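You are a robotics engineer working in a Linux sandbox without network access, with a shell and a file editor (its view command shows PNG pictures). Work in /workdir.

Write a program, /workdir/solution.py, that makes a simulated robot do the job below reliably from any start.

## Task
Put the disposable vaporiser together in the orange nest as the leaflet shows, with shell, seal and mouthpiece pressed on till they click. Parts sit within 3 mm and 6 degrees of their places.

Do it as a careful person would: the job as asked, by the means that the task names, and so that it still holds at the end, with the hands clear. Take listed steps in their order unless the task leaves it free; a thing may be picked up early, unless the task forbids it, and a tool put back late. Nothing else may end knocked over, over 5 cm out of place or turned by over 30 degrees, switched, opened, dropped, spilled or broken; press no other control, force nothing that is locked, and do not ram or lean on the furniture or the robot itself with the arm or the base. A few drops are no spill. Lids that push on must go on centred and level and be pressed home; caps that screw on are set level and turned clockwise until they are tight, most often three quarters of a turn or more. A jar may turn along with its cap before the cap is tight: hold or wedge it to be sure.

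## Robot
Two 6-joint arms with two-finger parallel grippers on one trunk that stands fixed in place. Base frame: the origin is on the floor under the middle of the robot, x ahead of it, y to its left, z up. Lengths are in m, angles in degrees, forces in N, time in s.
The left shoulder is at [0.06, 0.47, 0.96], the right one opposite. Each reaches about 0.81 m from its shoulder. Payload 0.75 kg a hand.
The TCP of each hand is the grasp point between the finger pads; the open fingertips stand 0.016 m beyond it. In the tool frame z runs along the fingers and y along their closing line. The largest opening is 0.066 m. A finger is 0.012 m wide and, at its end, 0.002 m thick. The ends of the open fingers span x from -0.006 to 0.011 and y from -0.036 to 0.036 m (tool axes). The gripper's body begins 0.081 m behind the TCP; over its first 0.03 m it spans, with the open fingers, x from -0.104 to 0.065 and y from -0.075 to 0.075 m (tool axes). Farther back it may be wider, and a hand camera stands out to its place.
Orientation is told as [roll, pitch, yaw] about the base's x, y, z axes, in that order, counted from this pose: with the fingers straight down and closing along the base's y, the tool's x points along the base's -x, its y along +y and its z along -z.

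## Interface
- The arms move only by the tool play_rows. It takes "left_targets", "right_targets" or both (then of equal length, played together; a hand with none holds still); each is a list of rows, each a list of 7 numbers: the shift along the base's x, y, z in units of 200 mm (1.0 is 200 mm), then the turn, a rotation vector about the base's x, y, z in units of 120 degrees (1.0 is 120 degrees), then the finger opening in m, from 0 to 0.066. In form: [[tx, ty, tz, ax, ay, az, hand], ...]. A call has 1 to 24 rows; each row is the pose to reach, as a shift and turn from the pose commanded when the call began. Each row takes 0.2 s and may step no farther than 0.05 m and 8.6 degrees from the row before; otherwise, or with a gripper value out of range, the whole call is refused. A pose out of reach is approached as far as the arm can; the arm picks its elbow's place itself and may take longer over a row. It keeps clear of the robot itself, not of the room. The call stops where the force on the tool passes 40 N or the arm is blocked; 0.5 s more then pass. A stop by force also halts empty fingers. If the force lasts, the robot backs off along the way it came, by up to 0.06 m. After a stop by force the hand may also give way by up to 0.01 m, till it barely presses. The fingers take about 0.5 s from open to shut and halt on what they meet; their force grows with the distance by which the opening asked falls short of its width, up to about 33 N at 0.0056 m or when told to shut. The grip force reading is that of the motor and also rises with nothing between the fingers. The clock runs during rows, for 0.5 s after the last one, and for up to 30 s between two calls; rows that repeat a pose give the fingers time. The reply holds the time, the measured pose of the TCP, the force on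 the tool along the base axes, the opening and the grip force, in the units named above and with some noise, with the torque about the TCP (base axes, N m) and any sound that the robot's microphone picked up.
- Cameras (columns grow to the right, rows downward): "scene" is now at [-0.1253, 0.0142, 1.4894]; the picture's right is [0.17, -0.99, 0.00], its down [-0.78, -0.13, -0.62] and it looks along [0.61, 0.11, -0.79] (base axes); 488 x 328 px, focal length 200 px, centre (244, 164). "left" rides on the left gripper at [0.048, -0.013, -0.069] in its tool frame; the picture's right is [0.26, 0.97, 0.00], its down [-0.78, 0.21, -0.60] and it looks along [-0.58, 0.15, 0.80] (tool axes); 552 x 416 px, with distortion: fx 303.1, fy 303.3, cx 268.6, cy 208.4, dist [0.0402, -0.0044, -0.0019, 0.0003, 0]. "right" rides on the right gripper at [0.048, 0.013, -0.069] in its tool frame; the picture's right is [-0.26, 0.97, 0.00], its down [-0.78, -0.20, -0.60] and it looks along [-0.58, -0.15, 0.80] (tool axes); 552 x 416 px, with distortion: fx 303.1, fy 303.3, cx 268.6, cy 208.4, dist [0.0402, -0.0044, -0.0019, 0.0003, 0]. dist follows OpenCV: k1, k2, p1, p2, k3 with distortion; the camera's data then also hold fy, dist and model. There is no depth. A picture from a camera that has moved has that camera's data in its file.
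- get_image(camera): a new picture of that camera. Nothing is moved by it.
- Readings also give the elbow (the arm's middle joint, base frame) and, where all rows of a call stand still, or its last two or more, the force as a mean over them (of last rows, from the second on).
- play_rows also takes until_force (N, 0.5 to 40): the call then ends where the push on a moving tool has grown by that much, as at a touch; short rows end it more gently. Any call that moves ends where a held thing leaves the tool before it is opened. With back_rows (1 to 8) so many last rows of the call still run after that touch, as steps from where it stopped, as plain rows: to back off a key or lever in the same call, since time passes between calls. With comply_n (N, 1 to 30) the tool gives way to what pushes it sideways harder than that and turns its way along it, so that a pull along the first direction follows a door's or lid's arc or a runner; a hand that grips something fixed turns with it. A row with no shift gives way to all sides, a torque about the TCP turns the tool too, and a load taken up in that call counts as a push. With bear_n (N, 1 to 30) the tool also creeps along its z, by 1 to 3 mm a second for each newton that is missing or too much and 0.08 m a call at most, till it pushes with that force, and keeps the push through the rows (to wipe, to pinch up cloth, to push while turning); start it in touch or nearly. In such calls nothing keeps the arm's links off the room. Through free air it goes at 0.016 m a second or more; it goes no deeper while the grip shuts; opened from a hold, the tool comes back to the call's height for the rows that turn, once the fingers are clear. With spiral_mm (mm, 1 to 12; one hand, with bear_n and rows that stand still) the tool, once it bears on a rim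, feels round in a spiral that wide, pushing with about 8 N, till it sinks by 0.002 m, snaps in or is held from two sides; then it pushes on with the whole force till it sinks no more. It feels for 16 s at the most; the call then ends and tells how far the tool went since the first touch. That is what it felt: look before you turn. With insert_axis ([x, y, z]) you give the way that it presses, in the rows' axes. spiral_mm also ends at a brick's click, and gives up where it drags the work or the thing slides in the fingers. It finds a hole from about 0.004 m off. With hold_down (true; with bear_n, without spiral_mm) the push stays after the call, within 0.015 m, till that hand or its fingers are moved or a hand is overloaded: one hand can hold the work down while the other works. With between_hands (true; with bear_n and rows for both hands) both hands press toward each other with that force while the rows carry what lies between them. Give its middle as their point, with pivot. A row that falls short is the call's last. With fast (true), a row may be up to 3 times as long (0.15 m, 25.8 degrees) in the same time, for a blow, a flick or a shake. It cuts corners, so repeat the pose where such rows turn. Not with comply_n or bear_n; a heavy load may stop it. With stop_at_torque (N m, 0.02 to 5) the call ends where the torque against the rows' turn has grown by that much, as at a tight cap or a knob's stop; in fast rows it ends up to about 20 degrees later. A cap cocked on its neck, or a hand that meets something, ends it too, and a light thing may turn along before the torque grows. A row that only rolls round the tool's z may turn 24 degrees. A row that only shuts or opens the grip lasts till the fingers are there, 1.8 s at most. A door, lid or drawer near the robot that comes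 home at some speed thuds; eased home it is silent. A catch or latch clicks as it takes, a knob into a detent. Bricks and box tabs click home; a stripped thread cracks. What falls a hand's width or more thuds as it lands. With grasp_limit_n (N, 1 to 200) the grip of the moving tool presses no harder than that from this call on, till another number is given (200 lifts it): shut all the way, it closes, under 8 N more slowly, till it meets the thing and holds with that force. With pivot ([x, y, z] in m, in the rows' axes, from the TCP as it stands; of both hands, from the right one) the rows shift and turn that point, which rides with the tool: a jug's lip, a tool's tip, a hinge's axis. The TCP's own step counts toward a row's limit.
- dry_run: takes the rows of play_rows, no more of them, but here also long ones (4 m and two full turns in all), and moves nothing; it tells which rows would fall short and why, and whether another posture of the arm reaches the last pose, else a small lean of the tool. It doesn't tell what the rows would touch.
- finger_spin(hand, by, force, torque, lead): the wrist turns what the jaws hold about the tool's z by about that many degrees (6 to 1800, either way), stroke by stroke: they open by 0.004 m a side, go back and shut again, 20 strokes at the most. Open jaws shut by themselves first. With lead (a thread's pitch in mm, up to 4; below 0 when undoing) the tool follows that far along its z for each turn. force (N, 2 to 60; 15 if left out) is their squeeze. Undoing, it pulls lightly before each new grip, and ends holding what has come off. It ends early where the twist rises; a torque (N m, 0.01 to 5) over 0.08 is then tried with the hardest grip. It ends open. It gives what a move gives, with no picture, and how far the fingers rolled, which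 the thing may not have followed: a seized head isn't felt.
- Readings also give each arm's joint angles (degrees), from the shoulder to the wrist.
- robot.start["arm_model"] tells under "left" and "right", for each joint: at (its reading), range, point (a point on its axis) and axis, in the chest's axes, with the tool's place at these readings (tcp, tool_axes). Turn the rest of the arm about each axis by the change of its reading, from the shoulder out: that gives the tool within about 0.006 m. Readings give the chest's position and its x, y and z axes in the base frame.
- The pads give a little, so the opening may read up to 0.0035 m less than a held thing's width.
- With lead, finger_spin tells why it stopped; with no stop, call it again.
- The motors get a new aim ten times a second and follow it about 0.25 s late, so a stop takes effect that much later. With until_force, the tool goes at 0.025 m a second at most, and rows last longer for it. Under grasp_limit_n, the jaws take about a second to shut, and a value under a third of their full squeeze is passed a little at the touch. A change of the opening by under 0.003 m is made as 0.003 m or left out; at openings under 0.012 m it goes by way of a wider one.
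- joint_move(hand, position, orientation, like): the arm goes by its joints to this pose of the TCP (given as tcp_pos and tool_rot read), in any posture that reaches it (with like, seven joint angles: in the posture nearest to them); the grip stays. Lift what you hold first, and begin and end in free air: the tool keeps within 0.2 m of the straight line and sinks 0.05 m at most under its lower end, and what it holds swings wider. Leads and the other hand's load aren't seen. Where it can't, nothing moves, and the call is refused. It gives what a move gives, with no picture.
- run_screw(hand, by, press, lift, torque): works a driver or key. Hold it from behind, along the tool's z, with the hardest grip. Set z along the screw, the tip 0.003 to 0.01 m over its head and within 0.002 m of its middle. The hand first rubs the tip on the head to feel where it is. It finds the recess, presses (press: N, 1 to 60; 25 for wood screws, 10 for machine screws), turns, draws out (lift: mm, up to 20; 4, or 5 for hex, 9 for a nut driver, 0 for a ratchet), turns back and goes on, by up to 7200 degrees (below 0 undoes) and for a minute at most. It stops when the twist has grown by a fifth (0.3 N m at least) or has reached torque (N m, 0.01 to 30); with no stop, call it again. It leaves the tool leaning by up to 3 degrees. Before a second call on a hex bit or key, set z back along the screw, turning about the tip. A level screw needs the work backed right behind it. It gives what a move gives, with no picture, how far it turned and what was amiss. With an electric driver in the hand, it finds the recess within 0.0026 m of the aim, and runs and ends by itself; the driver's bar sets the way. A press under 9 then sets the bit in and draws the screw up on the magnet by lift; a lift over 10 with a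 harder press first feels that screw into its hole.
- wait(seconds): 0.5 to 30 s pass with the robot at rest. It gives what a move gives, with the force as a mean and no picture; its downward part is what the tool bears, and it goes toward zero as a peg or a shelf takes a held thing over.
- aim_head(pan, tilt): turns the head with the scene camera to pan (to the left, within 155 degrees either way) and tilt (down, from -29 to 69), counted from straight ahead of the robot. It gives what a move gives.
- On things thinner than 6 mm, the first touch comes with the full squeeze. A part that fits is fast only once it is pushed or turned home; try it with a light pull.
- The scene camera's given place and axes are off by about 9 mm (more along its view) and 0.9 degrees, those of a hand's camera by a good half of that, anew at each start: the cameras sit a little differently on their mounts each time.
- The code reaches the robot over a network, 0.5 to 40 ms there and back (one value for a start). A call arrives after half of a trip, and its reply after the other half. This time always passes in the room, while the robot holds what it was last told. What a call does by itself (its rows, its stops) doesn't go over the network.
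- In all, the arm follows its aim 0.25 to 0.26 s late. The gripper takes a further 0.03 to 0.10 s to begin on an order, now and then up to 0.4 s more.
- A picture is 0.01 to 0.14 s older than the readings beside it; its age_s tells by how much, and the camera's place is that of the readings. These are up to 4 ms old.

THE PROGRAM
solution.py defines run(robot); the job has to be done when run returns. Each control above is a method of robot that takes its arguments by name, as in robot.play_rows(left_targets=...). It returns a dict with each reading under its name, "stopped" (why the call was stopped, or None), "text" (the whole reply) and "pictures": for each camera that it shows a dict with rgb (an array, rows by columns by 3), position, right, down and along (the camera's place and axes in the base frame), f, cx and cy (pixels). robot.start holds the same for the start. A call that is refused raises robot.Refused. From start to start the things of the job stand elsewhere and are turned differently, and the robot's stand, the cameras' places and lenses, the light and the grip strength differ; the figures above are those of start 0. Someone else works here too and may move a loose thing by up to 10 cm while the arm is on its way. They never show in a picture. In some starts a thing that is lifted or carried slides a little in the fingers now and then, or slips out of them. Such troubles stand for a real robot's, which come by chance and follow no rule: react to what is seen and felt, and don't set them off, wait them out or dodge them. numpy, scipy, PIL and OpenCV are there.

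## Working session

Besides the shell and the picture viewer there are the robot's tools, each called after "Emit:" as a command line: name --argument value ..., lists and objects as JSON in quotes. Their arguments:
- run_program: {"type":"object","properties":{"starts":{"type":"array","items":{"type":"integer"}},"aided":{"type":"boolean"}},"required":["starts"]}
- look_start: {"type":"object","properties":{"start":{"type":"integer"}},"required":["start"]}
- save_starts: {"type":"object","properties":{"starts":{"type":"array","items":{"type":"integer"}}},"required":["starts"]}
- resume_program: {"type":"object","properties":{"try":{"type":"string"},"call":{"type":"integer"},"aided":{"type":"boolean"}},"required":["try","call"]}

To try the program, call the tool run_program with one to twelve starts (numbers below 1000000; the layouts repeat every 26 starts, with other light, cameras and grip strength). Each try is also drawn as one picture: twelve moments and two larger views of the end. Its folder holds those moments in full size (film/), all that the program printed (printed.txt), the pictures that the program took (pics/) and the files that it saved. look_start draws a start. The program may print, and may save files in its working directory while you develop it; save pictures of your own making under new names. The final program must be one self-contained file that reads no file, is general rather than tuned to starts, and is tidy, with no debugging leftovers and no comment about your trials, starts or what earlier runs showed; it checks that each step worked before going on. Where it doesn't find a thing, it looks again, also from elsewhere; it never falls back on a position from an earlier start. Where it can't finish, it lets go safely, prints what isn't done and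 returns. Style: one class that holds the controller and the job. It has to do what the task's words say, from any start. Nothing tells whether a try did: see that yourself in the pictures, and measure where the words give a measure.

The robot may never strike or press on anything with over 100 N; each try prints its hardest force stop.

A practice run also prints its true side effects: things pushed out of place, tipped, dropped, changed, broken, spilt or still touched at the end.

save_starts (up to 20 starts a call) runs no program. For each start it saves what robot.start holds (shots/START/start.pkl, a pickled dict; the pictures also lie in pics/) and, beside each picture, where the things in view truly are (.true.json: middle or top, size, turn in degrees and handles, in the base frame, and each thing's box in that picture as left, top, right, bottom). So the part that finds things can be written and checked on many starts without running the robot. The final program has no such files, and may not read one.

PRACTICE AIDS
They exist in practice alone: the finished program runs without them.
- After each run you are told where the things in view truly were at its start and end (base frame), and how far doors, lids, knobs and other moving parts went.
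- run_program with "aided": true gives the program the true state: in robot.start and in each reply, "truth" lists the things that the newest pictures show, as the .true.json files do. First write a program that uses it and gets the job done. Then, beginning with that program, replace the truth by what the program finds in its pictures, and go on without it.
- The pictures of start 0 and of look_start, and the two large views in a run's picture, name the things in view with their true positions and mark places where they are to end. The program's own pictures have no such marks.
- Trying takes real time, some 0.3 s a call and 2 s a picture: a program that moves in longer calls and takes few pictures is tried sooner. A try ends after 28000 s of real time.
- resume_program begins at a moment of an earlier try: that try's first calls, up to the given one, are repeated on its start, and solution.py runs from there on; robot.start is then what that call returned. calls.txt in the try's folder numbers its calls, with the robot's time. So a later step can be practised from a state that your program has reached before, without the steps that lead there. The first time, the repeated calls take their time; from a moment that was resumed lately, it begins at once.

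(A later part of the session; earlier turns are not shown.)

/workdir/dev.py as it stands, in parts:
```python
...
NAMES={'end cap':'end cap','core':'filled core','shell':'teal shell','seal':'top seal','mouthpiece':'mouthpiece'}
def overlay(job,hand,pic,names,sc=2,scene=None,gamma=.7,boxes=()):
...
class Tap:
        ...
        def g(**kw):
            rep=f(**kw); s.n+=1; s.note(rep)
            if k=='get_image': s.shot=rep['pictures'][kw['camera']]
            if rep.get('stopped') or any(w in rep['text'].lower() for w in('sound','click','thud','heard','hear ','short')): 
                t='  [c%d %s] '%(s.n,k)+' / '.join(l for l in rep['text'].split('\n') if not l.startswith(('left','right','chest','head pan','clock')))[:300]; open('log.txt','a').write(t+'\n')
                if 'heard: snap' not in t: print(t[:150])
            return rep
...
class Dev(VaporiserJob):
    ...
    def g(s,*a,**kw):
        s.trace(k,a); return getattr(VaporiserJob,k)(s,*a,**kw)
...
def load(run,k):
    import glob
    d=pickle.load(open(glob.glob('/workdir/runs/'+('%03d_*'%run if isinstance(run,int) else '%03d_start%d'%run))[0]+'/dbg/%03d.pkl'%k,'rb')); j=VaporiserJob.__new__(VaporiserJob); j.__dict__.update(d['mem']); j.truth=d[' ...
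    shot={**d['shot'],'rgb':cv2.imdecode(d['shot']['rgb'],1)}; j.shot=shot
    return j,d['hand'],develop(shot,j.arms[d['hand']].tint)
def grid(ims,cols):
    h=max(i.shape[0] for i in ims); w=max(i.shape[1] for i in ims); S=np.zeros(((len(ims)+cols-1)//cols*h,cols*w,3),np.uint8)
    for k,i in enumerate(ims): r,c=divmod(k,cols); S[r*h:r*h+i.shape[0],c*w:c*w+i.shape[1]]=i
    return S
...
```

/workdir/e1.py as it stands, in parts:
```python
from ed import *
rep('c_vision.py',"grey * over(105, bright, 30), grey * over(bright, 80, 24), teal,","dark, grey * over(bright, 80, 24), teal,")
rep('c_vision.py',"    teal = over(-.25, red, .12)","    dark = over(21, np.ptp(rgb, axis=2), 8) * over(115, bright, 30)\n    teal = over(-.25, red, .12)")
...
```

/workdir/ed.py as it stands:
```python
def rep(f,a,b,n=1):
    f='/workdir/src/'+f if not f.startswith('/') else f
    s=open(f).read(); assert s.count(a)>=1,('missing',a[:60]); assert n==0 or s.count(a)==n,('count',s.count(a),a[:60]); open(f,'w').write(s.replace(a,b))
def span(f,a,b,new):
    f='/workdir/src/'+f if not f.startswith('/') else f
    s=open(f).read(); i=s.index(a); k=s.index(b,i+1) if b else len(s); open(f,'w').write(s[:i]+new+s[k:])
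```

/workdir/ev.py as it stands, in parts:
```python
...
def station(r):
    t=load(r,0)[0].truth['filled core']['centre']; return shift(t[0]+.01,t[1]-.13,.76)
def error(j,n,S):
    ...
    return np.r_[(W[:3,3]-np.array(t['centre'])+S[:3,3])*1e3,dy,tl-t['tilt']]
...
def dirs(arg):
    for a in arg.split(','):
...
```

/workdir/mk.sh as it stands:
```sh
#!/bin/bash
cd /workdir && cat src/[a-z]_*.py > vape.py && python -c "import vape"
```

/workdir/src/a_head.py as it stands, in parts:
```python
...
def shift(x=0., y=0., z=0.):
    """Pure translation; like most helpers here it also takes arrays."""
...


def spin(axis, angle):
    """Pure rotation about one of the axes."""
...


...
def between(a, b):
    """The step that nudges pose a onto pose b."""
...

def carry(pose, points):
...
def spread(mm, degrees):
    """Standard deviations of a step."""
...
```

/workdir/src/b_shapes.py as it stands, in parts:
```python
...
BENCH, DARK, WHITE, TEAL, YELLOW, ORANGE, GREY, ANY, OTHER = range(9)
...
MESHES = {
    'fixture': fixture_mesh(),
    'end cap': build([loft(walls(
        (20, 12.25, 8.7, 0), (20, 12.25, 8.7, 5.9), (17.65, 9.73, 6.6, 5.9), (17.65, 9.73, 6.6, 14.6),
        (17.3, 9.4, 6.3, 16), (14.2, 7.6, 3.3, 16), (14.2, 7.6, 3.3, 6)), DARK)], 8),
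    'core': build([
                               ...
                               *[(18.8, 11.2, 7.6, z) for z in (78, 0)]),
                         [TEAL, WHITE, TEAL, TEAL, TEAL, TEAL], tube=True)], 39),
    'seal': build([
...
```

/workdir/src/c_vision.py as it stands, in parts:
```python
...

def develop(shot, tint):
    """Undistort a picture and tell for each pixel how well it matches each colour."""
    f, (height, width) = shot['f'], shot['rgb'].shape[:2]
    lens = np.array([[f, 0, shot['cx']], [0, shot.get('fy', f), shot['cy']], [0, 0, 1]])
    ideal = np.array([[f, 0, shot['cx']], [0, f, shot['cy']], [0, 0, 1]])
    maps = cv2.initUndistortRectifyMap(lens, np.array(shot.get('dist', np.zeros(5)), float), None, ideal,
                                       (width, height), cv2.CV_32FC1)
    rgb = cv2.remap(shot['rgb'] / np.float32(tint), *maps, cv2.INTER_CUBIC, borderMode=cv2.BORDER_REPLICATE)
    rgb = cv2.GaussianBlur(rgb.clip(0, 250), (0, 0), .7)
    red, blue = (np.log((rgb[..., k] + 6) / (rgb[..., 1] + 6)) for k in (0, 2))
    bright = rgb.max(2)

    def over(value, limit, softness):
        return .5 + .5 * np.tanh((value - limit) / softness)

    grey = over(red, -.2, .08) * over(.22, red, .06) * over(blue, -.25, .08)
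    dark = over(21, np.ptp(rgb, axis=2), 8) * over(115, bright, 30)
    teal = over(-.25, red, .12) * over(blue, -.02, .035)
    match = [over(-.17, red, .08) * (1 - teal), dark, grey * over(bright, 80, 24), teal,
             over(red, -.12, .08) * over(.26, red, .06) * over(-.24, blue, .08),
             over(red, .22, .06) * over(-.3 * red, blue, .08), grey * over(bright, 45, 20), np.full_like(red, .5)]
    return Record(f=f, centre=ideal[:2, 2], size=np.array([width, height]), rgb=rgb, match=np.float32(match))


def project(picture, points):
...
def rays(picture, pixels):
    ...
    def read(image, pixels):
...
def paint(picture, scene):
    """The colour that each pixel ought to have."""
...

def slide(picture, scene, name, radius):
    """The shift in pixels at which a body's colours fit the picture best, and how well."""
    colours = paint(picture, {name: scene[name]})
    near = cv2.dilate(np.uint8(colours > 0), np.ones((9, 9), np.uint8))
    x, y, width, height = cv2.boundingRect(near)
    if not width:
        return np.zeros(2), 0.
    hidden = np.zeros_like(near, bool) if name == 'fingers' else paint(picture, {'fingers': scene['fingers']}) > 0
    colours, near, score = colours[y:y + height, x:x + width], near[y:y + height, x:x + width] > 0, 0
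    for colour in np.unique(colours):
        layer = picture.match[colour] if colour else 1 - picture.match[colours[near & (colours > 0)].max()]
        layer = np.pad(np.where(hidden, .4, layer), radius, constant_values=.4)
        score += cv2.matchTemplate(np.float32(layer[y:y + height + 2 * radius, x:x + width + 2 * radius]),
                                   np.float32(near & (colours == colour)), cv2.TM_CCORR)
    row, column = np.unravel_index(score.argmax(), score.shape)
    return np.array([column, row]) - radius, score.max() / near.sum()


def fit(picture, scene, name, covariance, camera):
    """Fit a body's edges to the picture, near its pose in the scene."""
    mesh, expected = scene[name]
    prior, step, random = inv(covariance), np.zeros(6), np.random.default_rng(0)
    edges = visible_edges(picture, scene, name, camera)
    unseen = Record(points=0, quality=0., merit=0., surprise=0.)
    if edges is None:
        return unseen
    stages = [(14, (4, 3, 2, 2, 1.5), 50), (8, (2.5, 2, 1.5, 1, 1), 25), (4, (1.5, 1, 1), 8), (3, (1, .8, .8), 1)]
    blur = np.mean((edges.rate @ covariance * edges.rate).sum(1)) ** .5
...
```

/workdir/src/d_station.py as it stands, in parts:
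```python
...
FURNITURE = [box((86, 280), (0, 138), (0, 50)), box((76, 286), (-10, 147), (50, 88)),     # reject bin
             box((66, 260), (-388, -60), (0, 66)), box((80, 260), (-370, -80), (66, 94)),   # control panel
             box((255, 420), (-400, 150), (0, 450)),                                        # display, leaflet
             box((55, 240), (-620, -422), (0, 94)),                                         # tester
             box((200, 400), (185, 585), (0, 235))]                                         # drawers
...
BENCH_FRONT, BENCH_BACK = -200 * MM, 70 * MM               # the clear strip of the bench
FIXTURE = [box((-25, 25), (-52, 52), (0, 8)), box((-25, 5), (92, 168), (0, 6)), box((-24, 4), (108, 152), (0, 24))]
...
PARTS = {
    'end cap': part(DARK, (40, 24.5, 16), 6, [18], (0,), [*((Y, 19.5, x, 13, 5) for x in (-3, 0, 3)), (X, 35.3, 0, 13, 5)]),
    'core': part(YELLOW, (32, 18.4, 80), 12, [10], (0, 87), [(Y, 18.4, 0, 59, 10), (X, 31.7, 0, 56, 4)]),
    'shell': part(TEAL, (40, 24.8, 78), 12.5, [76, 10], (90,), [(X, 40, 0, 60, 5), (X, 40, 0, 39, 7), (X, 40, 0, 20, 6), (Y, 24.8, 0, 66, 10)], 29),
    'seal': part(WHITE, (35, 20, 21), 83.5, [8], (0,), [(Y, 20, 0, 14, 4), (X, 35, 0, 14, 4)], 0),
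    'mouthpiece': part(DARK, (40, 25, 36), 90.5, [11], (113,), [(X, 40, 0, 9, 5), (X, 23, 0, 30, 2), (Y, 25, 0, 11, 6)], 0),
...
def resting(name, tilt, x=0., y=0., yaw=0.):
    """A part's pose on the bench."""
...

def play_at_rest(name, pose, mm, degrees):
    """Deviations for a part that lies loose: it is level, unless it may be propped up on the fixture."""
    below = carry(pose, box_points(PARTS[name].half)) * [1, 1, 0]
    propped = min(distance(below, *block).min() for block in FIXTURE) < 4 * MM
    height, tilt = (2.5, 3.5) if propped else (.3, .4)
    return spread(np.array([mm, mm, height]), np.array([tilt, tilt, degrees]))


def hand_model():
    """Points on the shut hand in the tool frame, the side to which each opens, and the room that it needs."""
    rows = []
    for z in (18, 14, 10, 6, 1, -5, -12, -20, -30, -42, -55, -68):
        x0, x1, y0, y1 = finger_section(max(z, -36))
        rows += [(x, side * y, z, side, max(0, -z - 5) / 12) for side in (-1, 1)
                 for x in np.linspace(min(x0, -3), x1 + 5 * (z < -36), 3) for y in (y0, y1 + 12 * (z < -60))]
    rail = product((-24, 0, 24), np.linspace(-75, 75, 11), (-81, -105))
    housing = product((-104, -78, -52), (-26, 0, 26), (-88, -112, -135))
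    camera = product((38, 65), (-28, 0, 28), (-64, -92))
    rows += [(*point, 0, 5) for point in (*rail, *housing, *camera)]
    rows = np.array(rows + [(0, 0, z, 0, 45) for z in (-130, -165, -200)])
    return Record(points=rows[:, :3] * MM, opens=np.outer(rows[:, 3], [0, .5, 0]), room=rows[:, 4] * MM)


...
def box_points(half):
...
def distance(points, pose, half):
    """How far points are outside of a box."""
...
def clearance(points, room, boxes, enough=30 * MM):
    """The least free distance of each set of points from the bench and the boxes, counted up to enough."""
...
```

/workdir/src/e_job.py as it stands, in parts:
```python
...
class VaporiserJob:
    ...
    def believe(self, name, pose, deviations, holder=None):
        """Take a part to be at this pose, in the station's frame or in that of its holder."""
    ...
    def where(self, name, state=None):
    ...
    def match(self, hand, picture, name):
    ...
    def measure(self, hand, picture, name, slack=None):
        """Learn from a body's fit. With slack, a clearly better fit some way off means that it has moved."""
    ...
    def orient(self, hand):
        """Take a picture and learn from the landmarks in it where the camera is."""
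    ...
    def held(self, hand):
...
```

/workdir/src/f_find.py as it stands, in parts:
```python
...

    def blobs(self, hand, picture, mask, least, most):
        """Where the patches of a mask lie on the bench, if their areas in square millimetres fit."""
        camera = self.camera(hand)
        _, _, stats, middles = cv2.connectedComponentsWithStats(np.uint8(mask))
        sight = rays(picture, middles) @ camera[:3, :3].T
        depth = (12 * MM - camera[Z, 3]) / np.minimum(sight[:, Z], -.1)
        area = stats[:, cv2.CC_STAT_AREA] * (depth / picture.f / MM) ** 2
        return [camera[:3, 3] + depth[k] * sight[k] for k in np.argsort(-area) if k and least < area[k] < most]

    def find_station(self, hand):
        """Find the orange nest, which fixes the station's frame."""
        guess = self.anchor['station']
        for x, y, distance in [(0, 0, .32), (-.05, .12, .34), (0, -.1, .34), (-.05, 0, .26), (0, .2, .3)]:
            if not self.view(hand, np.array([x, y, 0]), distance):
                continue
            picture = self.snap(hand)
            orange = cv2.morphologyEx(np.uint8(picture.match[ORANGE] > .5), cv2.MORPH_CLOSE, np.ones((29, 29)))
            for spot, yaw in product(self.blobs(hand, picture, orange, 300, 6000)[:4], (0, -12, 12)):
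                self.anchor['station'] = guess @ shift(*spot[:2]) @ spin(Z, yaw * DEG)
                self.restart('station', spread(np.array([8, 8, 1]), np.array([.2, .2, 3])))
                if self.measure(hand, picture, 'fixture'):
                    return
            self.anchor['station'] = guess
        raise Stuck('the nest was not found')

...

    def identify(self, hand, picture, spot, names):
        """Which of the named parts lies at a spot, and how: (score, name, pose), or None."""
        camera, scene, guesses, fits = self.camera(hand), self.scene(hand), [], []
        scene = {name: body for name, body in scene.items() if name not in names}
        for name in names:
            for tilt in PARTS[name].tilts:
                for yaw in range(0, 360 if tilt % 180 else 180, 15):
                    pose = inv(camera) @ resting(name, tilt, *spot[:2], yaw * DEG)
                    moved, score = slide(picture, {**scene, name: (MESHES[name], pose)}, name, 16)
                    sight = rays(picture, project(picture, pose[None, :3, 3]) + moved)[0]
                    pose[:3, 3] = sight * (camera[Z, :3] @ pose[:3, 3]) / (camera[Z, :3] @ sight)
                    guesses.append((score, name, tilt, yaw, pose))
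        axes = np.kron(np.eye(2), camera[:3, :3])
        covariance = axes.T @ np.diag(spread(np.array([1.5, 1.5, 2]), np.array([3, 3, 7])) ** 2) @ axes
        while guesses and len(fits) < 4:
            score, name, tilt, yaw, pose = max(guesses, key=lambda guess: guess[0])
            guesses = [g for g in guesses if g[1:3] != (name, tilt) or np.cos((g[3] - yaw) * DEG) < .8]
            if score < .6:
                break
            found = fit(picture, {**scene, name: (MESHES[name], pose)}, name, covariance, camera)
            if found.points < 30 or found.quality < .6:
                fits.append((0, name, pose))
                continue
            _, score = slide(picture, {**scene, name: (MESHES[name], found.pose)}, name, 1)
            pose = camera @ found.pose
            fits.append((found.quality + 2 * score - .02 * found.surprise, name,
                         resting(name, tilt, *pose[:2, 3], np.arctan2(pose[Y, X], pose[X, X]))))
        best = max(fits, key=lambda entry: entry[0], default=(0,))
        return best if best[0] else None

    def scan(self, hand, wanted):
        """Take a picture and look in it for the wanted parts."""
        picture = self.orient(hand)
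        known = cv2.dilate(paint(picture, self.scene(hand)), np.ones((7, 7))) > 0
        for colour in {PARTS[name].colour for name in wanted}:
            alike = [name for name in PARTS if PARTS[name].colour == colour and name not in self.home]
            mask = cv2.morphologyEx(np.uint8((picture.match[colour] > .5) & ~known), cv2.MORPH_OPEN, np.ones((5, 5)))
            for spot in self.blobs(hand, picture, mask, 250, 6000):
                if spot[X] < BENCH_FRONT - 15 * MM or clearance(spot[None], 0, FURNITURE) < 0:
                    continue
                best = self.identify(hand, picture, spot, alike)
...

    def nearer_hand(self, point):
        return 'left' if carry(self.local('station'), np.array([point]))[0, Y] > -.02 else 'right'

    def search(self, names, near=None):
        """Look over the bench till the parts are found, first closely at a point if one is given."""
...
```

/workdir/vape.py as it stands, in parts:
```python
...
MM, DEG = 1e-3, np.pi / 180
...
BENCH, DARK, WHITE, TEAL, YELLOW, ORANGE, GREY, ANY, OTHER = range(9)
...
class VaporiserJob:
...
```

View /workdir/v/a.png

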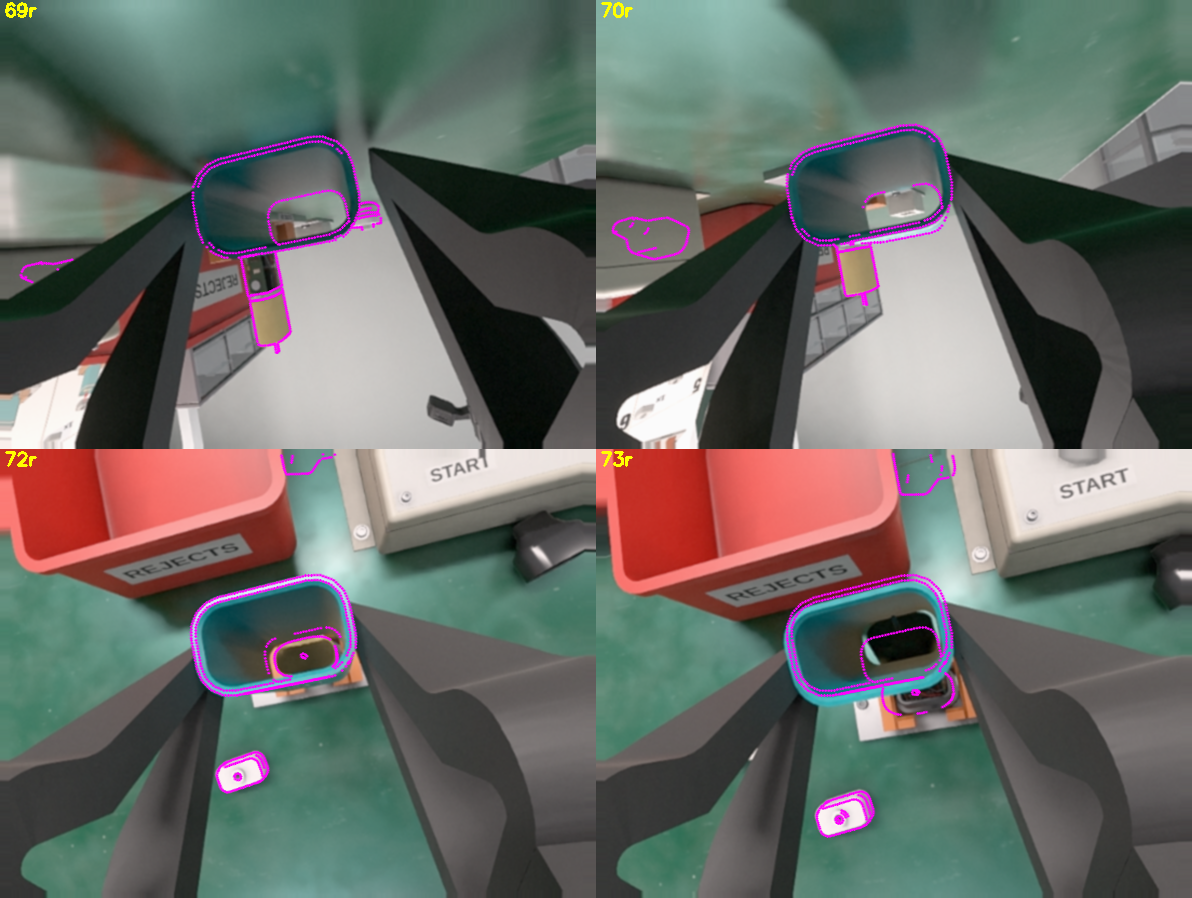

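```bash
cd /workdir && export OMP_NUM_THREADS=1 OPENBLAS_NUM_THREADS=1 && cat > e2.py <<'E'
from ed import *
rep('b_shapes.py',"[TEAL, WHITE, TEAL, TEAL, TEAL, TEAL], tube=True)","[TEAL, WHITE, TEAL, TEAL, ANY, TEAL], tube=True)")
rep('c_vision.py','''def develop(shot, tint):''','''def edge_directions(image):
    """The way that edges run at each pixel, as a vector of twice their angle that is long where they are clear."""
    across, down = (np.atleast_3d(cv2.Sobel(image, cv2.CV_32F, *order)) / 8 for order in [(1, 0), (0, 1)])
    vectors = np.dstack([(across ** 2 - down ** 2).sum(2), (2 * across * down).sum(2)])
    return cv2.GaussianBlur(vectors / ((across ** 2 + down ** 2).sum(2, keepdims=True) + 36), (0, 0), 1.2)


def develop(shot, tint):''')
rep('c_vision.py',"rgb=rgb, match=np.float32(match))","rgb=rgb, match=np.float32(match),\n                  directions=edge_directions(rgb))")
span('c_vision.py',"def slide(","def fit(",'''def slide(picture, scene, name, radius):
    """The shift in pixels at which a body's colours and outline fit the picture best, and how well."""
    colours = paint(picture, {name: scene[name]})
    near = cv2.dilate(np.uint8(colours > 0), np.ones((9, 9), np.uint8))
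    x, y, width, height = cv2.boundingRect(near)
    if not width:
        return np.zeros(2), 0.

    def window(image, beyond):
        framed = cv2.copyMakeBorder(image, *[radius] * 4, cv2.BORDER_CONSTANT, value=beyond)
        return np.float32(framed[y:y + height + 2 * radius, x:x + width + 2 * radius])

    hidden = window(paint(picture, {'fingers': scene['fingers']}), 0) > 0
    hidden &= name != 'fingers'
    colours, near = colours[y:y + height, x:x + width], near[y:y + height, x:x + width] > 0
    borders = edge_directions(np.float32(colours) * 50)
    score = cv2.matchTemplate(window(picture.directions, 0) * ~hidden[..., None], borders, cv2.TM_CCORR)
    score *= .5 / ((borders ** 2).sum() + 1)
    for colour in np.unique(colours):
        layer = picture.match[colour] if colour else 1 - picture.match[np.bincount(colours[colours > 0]).argmax()]
        score += .5 / near.sum() * cv2.matchTemplate(np.where(hidden, np.float32(.4), window(layer, .4)),
                                                     np.float32(near & (colours == colour)), cv2.TM_CCORR)
    row, column = np.unravel_index(score.argmax(), score.shape)
    return np.array([column, row]) - radius, score.max()


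''')
span('f_find.py',"    def blobs(","    def find_station(",'''    def spots(self, hand, picture, mask):
        """Places on the bench that the thick patches of a mask cover, the thickest first."""
        camera, spots = self.camera(hand), []
        thickness = cv2.distanceTransform(np.pad(np.uint8(mask), 1), cv2.DIST_L2, 3)[1:-1:2, 1:-1:2]
        rows, columns = np.nonzero(thickness > 3)
        sight = rays(picture, 2. * np.c_[columns, rows]) @ camera[:3, :3].T
        depth = (12 * MM - camera[Z, 3]) / np.minimum(sight[:, Z], -.1)
        points, thickness = camera[:3, 3] + depth[:, None] * sight, thickness[rows, columns] * depth / picture.f
        thickness *= (points[:, X] > BENCH_FRONT) & (clearance(points[:, None], 0, FURNITURE) > 0) & (depth < .5)
        while len(spots) < 8 and thickness.max(initial=0) > 4 * MM:
            spots.append(points[thickness.argmax()])
            thickness[norm(points - spots[-1], axis=1) < 22 * MM] = 0
        return spots

''')
rep('f_find.py',"product(self.blobs(hand, picture, orange, 300, 6000)[:4], (0, -12, 12))","product(self.spots(hand, picture, orange)[:4], (0, -12, 12))")
span('f_find.py',"    def identify(","    def nearer_hand(",'''    def identify(self, hand, picture, spot, names):
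        """Which of the named parts may lie near a spot, and how: a list of (score, name, pose)."""
        camera, guesses, fits = self.camera(hand), [], []
        scene = {name: body for name, body in self.scene(hand).items() if name not in names}
        radius = int(14 * MM * picture.f / norm(spot - camera[:3, 3]))
        for name in names:
            for tilt in PARTS[name].tilts:
                for yaw in range(0, 360 if tilt % 180 else 180, 15):
                    pose = inv(camera) @ resting(name, tilt, *spot[:2], yaw * DEG)
                    moved, score = slide(picture, {**scene, name: (MESHES[name], pose)}, name, radius)
                    sight = rays(picture, project(picture, pose[None, :3, 3]) + moved)[0]
                    pose[:3, 3] = sight * (camera[Z, :3] @ pose[:3, 3]) / (camera[Z, :3] @ sight)
                    guesses.append((score, name, tilt, yaw, pose))
        axes = np.kron(np.eye(2), camera[:3, :3])
        for _ in range(2 + len(guesses) // 12):
            score, name, tilt, yaw, pose = max(guesses, key=lambda guess: guess[0], default=[0] * 5)
            guesses = [g for g in guesses if g[1:3] != (name, tilt) or np.cos((g[3] - yaw) * DEG) < .8]
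            if score < .45:
                break
            deviations = np.hypot(play_at_rest(name, camera @ pose, 1.5, 7), spread(np.array([0, 0, 2]), 2))
            found = fit(picture, {**scene, name: (MESHES[name], pose)}, name,
                        axes.T @ np.diag(deviations ** 2) @ axes, camera)
            if found.points > 30 and found.quality > .6 and found.merit > .35:
                _, score = slide(picture, {**scene, name: (MESHES[name], found.pose)}, name, 1)
                fits.append((found.merit + 2 * score - .02 * found.surprise, name, camera @ found.pose))
        return fits

    def scan(self, hand, wanted):
        """Take a picture and look in it for the wanted parts."""
        picture = self.orient(hand)
        known = cv2.dilate(paint(picture, self.scene(hand)), np.ones((5, 5))) > 0
        for colour in {PARTS[name].colour for name in wanted}:
            alike = [name for name in PARTS if PARTS[name].colour == colour and name not in self.home]
            mask = cv2.morphologyEx(np.uint8(picture.match[colour] > .5), cv2.MORPH_CLOSE, np.ones((5, 5))) & ~known
            fits = [entry for spot in self.spots(hand, picture, mask)
                    for entry in self.identify(hand, picture, spot, alike)]
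            while fits:
                _, name, pose = max(fits, key=lambda entry: entry[0])
                fits = [entry for entry in fits if norm((entry[2] - pose)[:3, 3]) > 22 * MM]
                if name in wanted and name not in self.holder:
                    pose = come_to_rest(name, pose)
                    self.believe(name, pose, play_at_rest(name, pose, 4, 5))
                    if not self.measure(hand, picture, name):
                        del self.holder[name]

''')
span('d_station.py',"def play_at_rest(","def hand_model(",'''def may_lean(name, pose):
    """Whether a loose part is so near to the fixture or the furniture that it may be propped up on them."""
    below = carry(pose, box_points(PARTS[name].half)) * [1, 1, 0]
    return min(distance(below, *block).min() for block in FIXTURE + FURNITURE) < 4 * MM


def come_to_rest(name, pose):
    """The pose at rest that is nearest to the one seen."""
    if may_lean(name, pose):
        return pose
    options = [resting(name, side * tilt, *pose[:2, 3], np.arctan2(pose[Y, X], pose[X, X]))
               for tilt in PARTS[name].tilts for side in (1, -1)]
    return min(options, key=lambda option: norm(between(pose, option)[3:]))


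def play_at_rest(name, pose, mm, degrees):
    """Deviations for a part that lies loose."""
    height, tilt = (2.5, 6) if may_lean(name, pose) else (.3, .4)
    return spread(np.array([mm, mm, height]), np.array([tilt, tilt, degrees]))


''')
E
python e2.py && ./mk.sh && cat > bs.py <<'E'
# scan benchmark: bs.py runs [names] [every]
from ev import *
import re,time
def onescan(a):
    r,k,S,names=a; out=[]
    j,h,p=load(r,k); j.snap=lambda h:p
    if 'core' not in j.holder: return out
    for n in names:
        j,h,p=load(r,k); j.snap=lambda h:p
        t=j.truth.get(NAMES[n])
        if t is None or n in j.home or j.held(h) or j.holder.get(n): continue
        T=shift(*(np.array(t['centre'])-S[:3,3]))@spin(Z,t['yaw']*DEG)@spin(X,t['tilt']*DEG)
        if T[2,3]>.025: continue
        j.holder.pop(n,None)
        for m in list(j.holder):
            if m!='core' and m not in j.home and norm(error(j,m,S)[:3])>8: j.holder.pop(m)
        t0=time.time(); j.scan(h,[n]); dt=time.time()-t0
        C=inv(j.camera(h))@T; px=project(p,carry(C,MESHES[n].corners)); ins=((px>0)&(px<p.size)).all(1)&(C[2,3]>.03)
        sc=j.scene(h); sc.pop(n,None); hid=paint(p,{m:sc[m] for m in('fingers','core')})>0; q=np.int32(px[ins]); vis=(~hid[q[:,1],q[:,0]]).sum()/len(px)
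        out.append((r,k,n,vis,norm(C[:3,3]),error(j,n,S) if n in j.holder else None,dt))
    return out
if __name__=='__main__':
    names=sys.argv[2].split(',') if len(sys.argv)>2 and sys.argv[2]!='-' else [n for n in PARTS if n!='core']; jobs=[]
    for d,r in dirs(sys.argv[1]):
        S=station(r); L=open(d+'/log.txt').read().split('\n'); ks=[]
        H=[(l.split()[0],int(re.search(r'pic(\d+)',l).group(1))) for l in L if re.match(r'[A-Z_]+ .*pic\d+',l)]
        for (w,a),(_,b) in zip(H,H[1:]):
            if w=='SEARCH': ks+=range(a+1,b+1)
        jobs+=[(r,k,S,names) for k in ks[:int(sys.argv[3]) if len(sys.argv)>3 else 14]]
    R=sum(Pool(2).map(onescan,jobs,1),[]); pickle.dump(R,open('v/bs.pkl','wb'))
    for n in names:
        Q=[x for x in R if x[2]==n]; V=[x for x in Q if x[3]>.9 and x[4]<.33]
        wrong=[x for x in Q if x[5] is not None and (norm(x[5][:3])>5 or abs(x[5][3:]).max()>10)]
        miss=[x for x in V if x[5] is None]
        print('%-10s n%d visible%d found%d t%.1f'%(n,len(Q),len(V),sum(x[5] is not None for x in Q),np.mean([x[6] for x in Q])),'MISS',[(x[0][1],x[1]) for x in miss],'WRONG',[(x[0][1],x[1],np.round(x[5]).astype(int).tolist()) for x in wrong])
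E
time python bs.py 22
```

```text
end cap    n54 visible21 found27 t2.6 MISS [] WRONG [(25, 24, [0, -22, 0, 0, 1])]
shell      n62 visible15 found29 t1.7 MISS [] WRONG [(10, 27, [2, 0, 5, 1, -13]), (10, 30, [3, -2, -4, 1, 2]), (21, 20, [-2, 4, -6, 0, 14]), (21, 23, [-5, -4, 7, 0, 1]), (21, 30, [-6, 11, 1, 5, -5])]
seal       n74 visible35 found45 t1.3 MISS [] WRONG [(21, 30, [71, 264, 3, 78, 13]), (7, 23, [-19, -215, -1, -5, 0]), (9, 26, [69, -70, 7, 32, 3])]
mouthpiece n80 visible26 found32 t2.4 MISS [(9, 48), (9, 71), (9, 77)] WRONG [(0, 23, [46, 311, -4, 66, 18]), (0, 40, [47, 124, 1, 56, 6])]
real	4m46.098s
user	9m0.954s
sys	0m2.429s
```

```bash
cd /workdir && export OMP_NUM_THREADS=1 OPENBLAS_NUM_THREADS=1 && cat > t14.py <<'E'
from ev import *
import vape
I=VaporiserJob.identify; F=vape.fit; last=[]
def fit2(p,sc,n,c,cam):
    f=F(p,sc,n,c,cam)
    if n not in('fixture','fingers','core') and f.points and f.quality>.45:
        W=cam@f.pose; print('   fit',n,np.round(W[:3,3]*1e3),'yaw%.0f tilt%.0f'%(np.degrees(np.arctan2(W[1,0],W[0,0])),np.degrees(np.arccos(W[2,2]))),'n%d q%.2f m%.2f s%.1f sl%.2f'%(f.points,f.quality,f.merit,f.surprise,slide(p,{**sc,n:(MESHES[n],f.pose)},n,1)[1]))
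    return f
vape.fit=fit2; ims=[]
for a in sys.argv[1:]:
    r,s,k,n=a.split(':'); n={m[:2]:m for m in PARTS}[n]; j,h,p=load((int(r),int(s)),int(k)); j.snap=lambda h:p; j.holder.pop(n,None); print(a); j.scan(h,[n])
    im=overlay(j,h,p,[n],sc=.72); cv2.putText(im,a,(4,16),0,.6,(0,255,255),2); ims.append(im)
cv2.imwrite('v/a.png',grid(ims,3))
E
python t14.py 22:21:30:se 22:7:23:se 22:9:26:se 22:0:23:mo 22:0:40:mo 22:9:48:mo 22:10:27:sh 22:21:20:sh 22:21:30:sh | cut -c1-90 | awk '/^22/{c=0} c++<5'
```

```text
22:21:30:se
   fit seal [-208.   10.   10.] yaw87 tilt1 n36 q0.51 m0.15 s0.9 sl0.79
   fit seal [-81.  -1.  13.] yaw99 tilt2 n175 q0.74 m0.33 s1.8 sl0.98
   fit seal [-82.  -1.  14.] yaw89 tilt1 n185 q0.49 m0.22 s4.6 sl0.87
   fit seal [-21.  31.  14.] yaw90 tilt10 n57 q0.63 m0.46 s2.3 sl0.62
22:7:23:se
   fit seal [-111. -106.   14.] yaw160 tilt1 n122 q0.70 m0.35 s2.5 sl1.01
   fit seal [-111. -105.   13.] yaw-19 tilt2 n91 q0.67 m0.40 s3.4 sl1.01
   fit seal [-110. -105.   10.] yaw-21 tilt0 n91 q0.54 m0.40 s0.4 sl1.02
22:9:26:se
   fit seal [150. -62.  10.] yaw55 tilt6 n19 q0.49 m0.21 s1.8 sl0.46
   fit seal [-11. -42.  18.] yaw0 tilt2 n79 q0.78 m0.71 s4.2 sl0.99
   fit seal [-11. -42.  18.] yaw-2 tilt3 n69 q0.74 m0.70 s0.9 sl0.98
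22:0:23:mo
   fit end cap [ 79. -79.   9.] yaw84 tilt9 n35 q0.71 m0.23 s2.0 sl0.79
   fit mouthpiece [ 75. -82.  11.] yaw2 tilt116 n45 q0.53 m0.31 s1.4 sl0.77
   fit mouthpiece [ 81. -80.  12.] yaw-90 tilt130 n44 q0.78 m0.52 s2.8 sl0.75
   fit mouthpiece [ 82. -80.  16.] yaw90 tilt92 n36 q0.79 m0.41 s3.7 sl0.81
22:0:40:mo
   fit mouthpiece [ 61. -97.  11.] yaw94 tilt116 n37 q0.78 m0.22 s1.9 sl0.74
   fit mouthpiece [  57. -104.   12.] yaw-17 tilt113 n41 q0.46 m0.26 s1.5 sl0.64
   fit mouthpiece [ 61. -97.  12.] yaw-87 tilt115 n36 q0.61 m0.37 s1.2 sl0.65
   fit mouthpiece [57. 76. 11.] yaw-18 tilt113 n22 q0.64 m0.29 s0.7 sl0.53
22:9:48:mo
22:10:27:sh
   fit shell [-57. -54.  16.] yaw-93 tilt89 n93 q0.94 m0.83 s1.8 sl0.93
   fit shell [-57. -54.  19.] yaw87 tilt97 n198 q0.76 m0.57 s2.7 sl0.97
   fit shell [-57. -54.  20.] yaw-93 tilt84 n104 q0.94 m0.79 s3.4 sl1.11
   fit shell [-57. -54.  19.] yaw87 tilt96 n162 q0.69 m0.52 s3.3 sl0.94
22:21:20:sh
   fit shell [ 15. 147.  12.] yaw-68 tilt91 n98 q0.50 m0.34 s1.9 sl0.63
   fit shell [ 39. 142.   6.] yaw24 tilt110 n64 q0.95 m0.78 s4.9 sl0.89
   fit shell [ 38. 144.   8.] yaw-155 tilt75 n123 q0.47 m0.35 s3.4 sl0.66
   fit shell [ 40. 139.   6.] yaw24 tilt103 n62 q0.98 m0.84 s1.4 sl0.92
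22:21:30:sh
   fit shell [ 41. 135.  14.] yaw24 tilt90 n70 q0.96 m0.76 s1.7 sl0.56
   fit shell [ 39. 142.  13.] yaw-152 tilt86 n41 q0.88 m0.67 s1.0 sl0.72
   fit shell [ 60. 135.  14.] yaw112 tilt90 n68 q0.46 m0.29 s1.3 sl0.42
   fit shell [ 48. 154.   1.] yaw-161 tilt95 n60 q0.59 m0.48 s5.5 sl0.55
```

View /workdir/v/a.png

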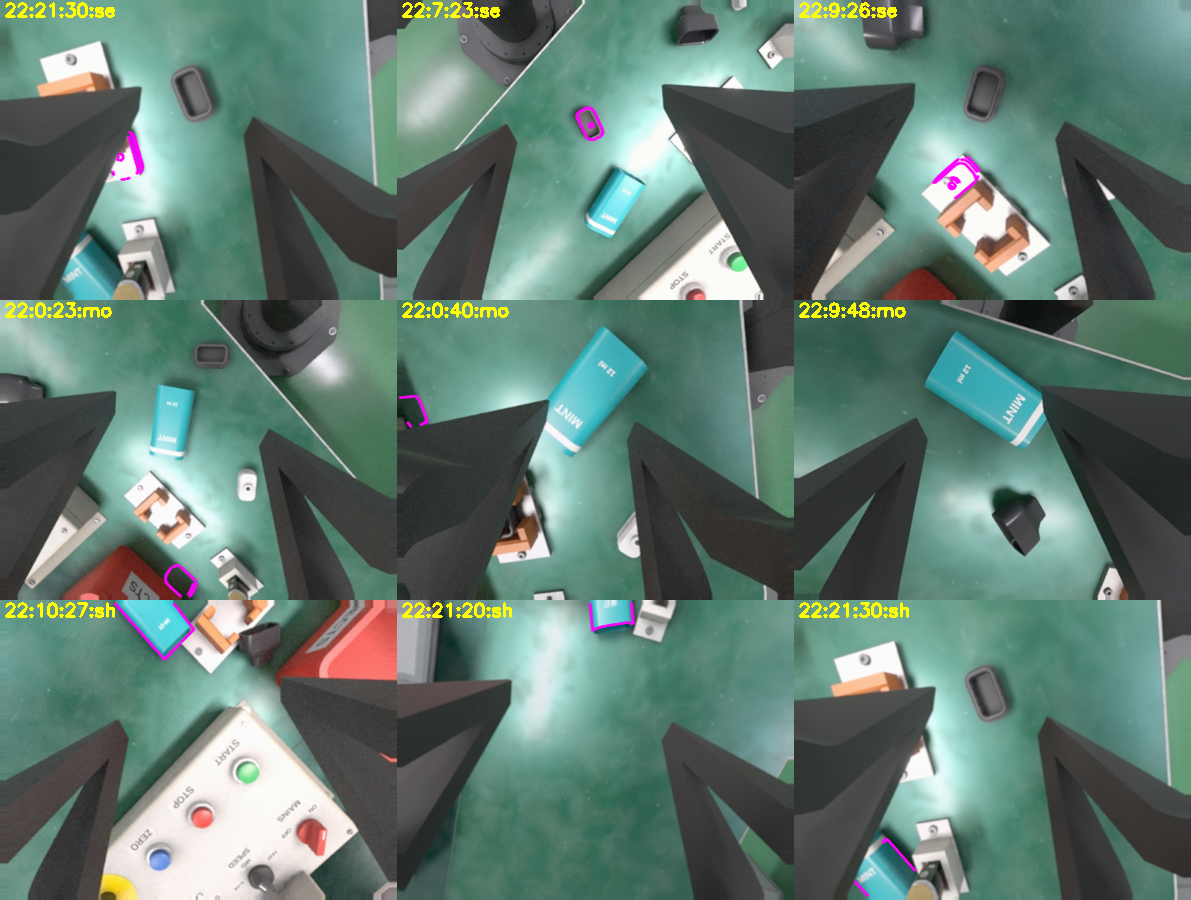

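```bash
cd /workdir && export OMP_NUM_THREADS=1 OPENBLAS_NUM_THREADS=1 && cat > e3.py <<'E'
from ed import *
rep('c_vision.py',"score *= .5 / ((borders ** 2).sum() + 1)","score *= .5 / (norm(borders, axis=2).sum() + 1)")
span('f_find.py',"    def identify(","    def nearer_hand(",'''    def identify(self, hand, picture, spot, names):
        """Which of the named parts may lie near a spot, and how: a list of (score, name, pose)."""
        camera, guesses, fits = self.camera(hand), [], []
        scene = {name: body for name, body in self.scene(hand).items() if name not in names}
        radius = int(14 * MM * picture.f / norm(spot - camera[:3, 3]))
        for name in names:
            for tilt in PARTS[name].tilts:
                for yaw in range(0, 360 if tilt % 180 else 180, 15):
                    pose = inv(camera) @ resting(name, tilt, *spot[:2], yaw * DEG)
                    moved, score = slide(picture, {**scene, name: (MESHES[name], pose)}, name, radius)
                    sight = rays(picture, project(picture, pose[None, :3, 3]) + moved)[0]
                    pose[:3, 3] = sight * (camera[Z, :3] @ pose[:3, 3]) / (camera[Z, :3] @ sight)
                    guesses.append((score, name, tilt, yaw, pose))
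        axes = np.kron(np.eye(2), camera[:3, :3])
        for _ in range(2 + len(guesses) // 12):
            score, name, tilt, yaw, pose = max(guesses, key=lambda guess: guess[0], default=[0] * 5)
            guesses = [g for g in guesses if g[1:3] != (name, tilt) or np.cos((g[3] - yaw) * DEG) < .8]
            if score < .45:
                break
            deviations = np.hypot(play_at_rest(name, camera @ pose, 1.5, 7), spread(np.array([0, 0, 2]), 2))
            found = fit(picture, {**scene, name: (MESHES[name], pose)}, name,
                        axes.T @ np.diag(deviations ** 2) @ axes, camera)
            if found.quality > .55:
                _, score = slide(picture, {**scene, name: (MESHES[name], found.pose)}, name, 1)
                fits.append((found.merit + 2 * score - .02 * found.surprise, name, camera @ found.pose))
                self.note(found, score, *fits[-1])
        return fits

    def note(self, *a):
        pass

    def scan(self, hand, wanted):
        """Take a picture and look in it for the wanted parts; only one in full view counts."""
        picture = self.orient(hand)
        bare = cv2.dilate(paint(picture, self.scene(hand)), np.ones((5, 5))) == 0
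        for colour in {PARTS[name].colour for name in wanted}:
            colours = (DARK, WHITE) if colour in (DARK, WHITE) else (colour,)
            alike = [name for name in PARTS if PARTS[name].colour in colours and name not in self.home]
            mask = cv2.morphologyEx(np.uint8(picture.match[colour] > .5), cv2.MORPH_CLOSE, np.ones((5, 5))) & bare
            fits = [entry for spot in self.spots(hand, picture, mask)
                    for entry in self.identify(hand, picture, spot, alike)]
            while fits:
                score, name, pose = max(fits, key=lambda entry: entry[0])
                fits = [entry for entry in fits if norm((entry[2] - pose)[:3, 3]) > 22 * MM]
                pixels = project(picture, carry(inv(self.camera(hand)) @ pose, box_points(.8 * PARTS[name].half)))
                shown = cv2.remap(np.float32(bare), np.float32([pixels]), None, cv2.INTER_NEAREST).mean()
                self.note(name, pose, shown, score)
                if name in wanted and name not in self.holder and shown > .7 and score > 1.8:
                    pose = come_to_rest(name, pose)
                    self.believe(name, pose, play_at_rest(name, pose, 4, 5))
                    if not self.measure(hand, picture, name):
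                        del self.holder[name]

''')
E
python e3.py && ./mk.sh && cat > bs2.py <<'E'
# candidate statistics of scans
from ev import *
import re,time
def onescan(a):
    r,k,S=a; j,h,p=load(r,k); j.snap=lambda h:p; out=[]; F={}
    if 'core' not in j.holder: return out
    names=[n for n in PARTS if n!='core' and n not in j.home and not j.holder.get(n) and not (n in j.holder and norm(j.where(n)[:2,3])<.015)]
    for n in names: j.holder.pop(n,None)
    def note(*a):
        if len(a)==5: F[a[2]]=(a[0].points,a[0].quality,a[0].merit,a[0].surprise,a[1]); return
        n,W,shown,score=a; t=j.truth.get(NAMES[n])
        e=np.r_[(W[:3,3]-np.array(t['centre'])+S[:3,3])*1e3,(np.degrees(np.arctan2(W[1,0],W[0,0]))-t['yaw']+90)%180-90,np.degrees(np.arccos(W[2,2].clip(-1,1)))-t['tilt']] if t else np.full(5,999.)
        out.append((r,k,n,shown,score,F[score],e,norm(W[:3,3]-j.camera(h)[:3,3])))
    j.note=note; j.measure0=j.measure; j.believe=lambda *a:j.holder.setdefault(a[0],None); m=j.measure
    j.measure=lambda h,p,n,*a: m(h,p,n,*a) if n in('fixture',*j.home) else False
    j.scan(h,names); return out
if __name__=='__main__':
    if len(sys.argv)>1:
        jobs=[]
        for d,r in dirs(sys.argv[1]):
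            S=station(r); L=open(d+'/log.txt').read().split('\n'); ks=[]
            H=[(l.split()[0],int(re.search(r'pic(\d+)',l).group(1))) for l in L if re.match(r'[A-Z_]+ .*pic\d+',l)]
            for (w,a),(_,b) in zip(H,H[1:]):
                if w=='SEARCH': ks+=range(a+1,b+1)
            jobs+=[(r,k,S) for k in ks[:14]]
        R=sum(Pool(2).map(onescan,jobs,1),[]); pickle.dump(R,open('v/bs2.pkl','wb'))
    R=pickle.load(open('v/bs2.pkl','rb')); R=list({(x[0],x[1],x[2],round(x[4],3)):x for x in R if x[3]>.7}.values())
    for n in PARTS:
        T=sorted([x for x in R if x[2]==n and norm(x[6][:3])<6 and abs(x[6][3:]).max()<12],key=lambda x:x[4]); W=sorted([x for x in R if x[2]==n and not(norm(x[6][:3])<6 and abs(x[6][3:]).max()<12)],key=lambda x:-x[4])
        if not T: continue
        f=lambda x:'%d:%d %.2f(m%.2f sl%.2f d%.2f%s)'%(x[0][1],x[1],x[4],x[5][2],x[5][4],x[7],'' if norm(x[6][:3])>6 else ' e%.0f'%abs(x[6][3:]).max())
        print(n,len(T),'median %.2f'%np.median([x[4] for x in T]),'\n  low true',*map(f,T[:4]),'\n  high false',*map(f,W[:4]))
E
time python bs2.py 22
```

```text
end cap 29 median 2.01 
  low true 10:30 1.63(m0.45 sl0.60 d0.25 e1) 10:21 1.69(m0.53 sl0.59 d0.26 e1) 10:29 1.69(m0.50 sl0.61 d0.16 e3) 10:28 1.78(m0.61 sl0.60 d0.26 e1) 
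  high false 25:24 2.10(m0.69 sl0.72 d0.16) 9:23 1.57(m0.37 sl0.62 d0.42) 9:23 1.51(m0.34 sl0.63 d0.43) 0:23 1.43(m0.26 sl0.59 d0.36)
shell 21 median 2.28 
  low true 25:32 1.73(m0.75 sl0.52 d0.24 e1) 21:19 1.88(m0.74 sl0.59 d0.34 e2) 10:24 2.08(m0.82 sl0.65 d0.20 e1) 0:40 2.23(m0.83 sl0.71 d0.16 e0) 
  high false 25:66 1.74(m0.63 sl0.58 d0.16) 9:42 1.53(m0.52 sl0.52 d0.16)
seal 38 median 2.48 
  low true 25:32 1.81(m0.61 sl0.64 d0.17 e1) 25:21 1.95(m0.78 sl0.60 d0.26 e1) 10:24 2.16(m0.75 sl0.74 d0.21 e1) 9:23 2.17(m0.72 sl0.73 d0.28 e1) 
  high false 0:23 1.56(m0.43 sl0.58 d0.44) 10:23 1.31(m0.38 sl0.48 d0.34) 9:19 1.31(m0.30 sl0.52 d0.37) 10:25 1.13(m0.18 sl0.49 d0.27)
mouthpiece 31 median 1.90 
  low true 10:30 1.51(m0.52 sl0.50 d0.36 e7) 10:23 1.57(m0.47 sl0.56 d0.33 e3) 10:32 1.57(m0.51 sl0.55 d0.33 e2) 10:28 1.69(m0.60 sl0.56 d0.32 e0) 
  high false 10:27 1.50(m0.59 sl0.49 d0.31) 0:23 1.46(m0.41 sl0.56 d0.33) 10:32 1.44(m0.48 sl0.49 d0.40) 10:25 1.36(m0.35 sl0.53 d0.35)
real	3m24.711s
user	6m26.581s
sys	0m0.624s
```

```bash
cd /workdir && export OMP_NUM_THREADS=1 OPENBLAS_NUM_THREADS=1 && cat > t15.py <<'E'
from ev import *
j,h,p=load((22,9),48); j.snap=lambda h:p; j.holder.pop('mouthpiece'); S=VaporiserJob.spots
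def spots(s,h,p,m):
    r=S(s,h,p,m); print(np.round(np.array(r)*1e3)); return r
VaporiserJob.spots=spots
j.note=lambda *a: print(a[0].quality,a[0].merit,a[1:4]) if len(a)==5 else print(a[0],a[2:])
j.scan(h,['mouthpiece']); print(j.holder, j.home)
# force statistics of downward glides
import re,glob
for d in sorted(glob.glob('runs/022*')):
    L=open(d+'/log.txt').read().split('\n'); o=[]
    for a,b in zip(L,L[1:]):
        if b.startswith('LET_GO') and 'glide' in a:
            m=re.findall(r'-?\d+\.?\d*',a.split('miss')[1]); o.append('%s:%s/%s'%(b.split()[1][:2],m[2],m[8][:-1]))
    print(d[9:],' '.join(o[:12]))
E
python t15.py
```

```text
[[ -91.  -47.   12.]
 [-112.  -55.   12.]
 [-133.  -64.   12.]
 [ -69.  -39.   12.]
 [ -60.  -18.   12.]
 [-154.  -56.   12.]
 [ -93.  -25.   12.]
 [ -71.  -62.   12.]]
{'core': None, 'seal': None, 'end cap': None} ['end cap', 'core']
start0 en:2.6/8 co:1.5/7 sh:1.1/3 sh:2.8/6 se:2.7/6 mo:2.1/8 mo:3.2/6
start10 en:1./6 co:1.8/10 sh:3.2/5 se:3.1/8
start21 en:0.3/4 en:2.5/8 co:1.4/8 sh:1.5/11 sh:2.8/5 se:1.5/11 se:2.7/10 mo:1.6/4 mo:2.8/6
start25 en:0.7/6 en:1.3/8 en:2.9/9 co:2./4 sh:-3./1
start7 en:2.2/9 en:2.3/9 co:1.9/8 sh:3.4/5 se:5.5/15 se:3.4/14 se:3.8/12 se:2.9/11 se:3./15 se:2.9/10 se:3.2/12 se:2.9/13
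start9 en:3.1/8 co:2./6 sh:1.4/12 sh:3.2/8 se:2.4/10 mo:0.1/6 mo:3.5/6
```

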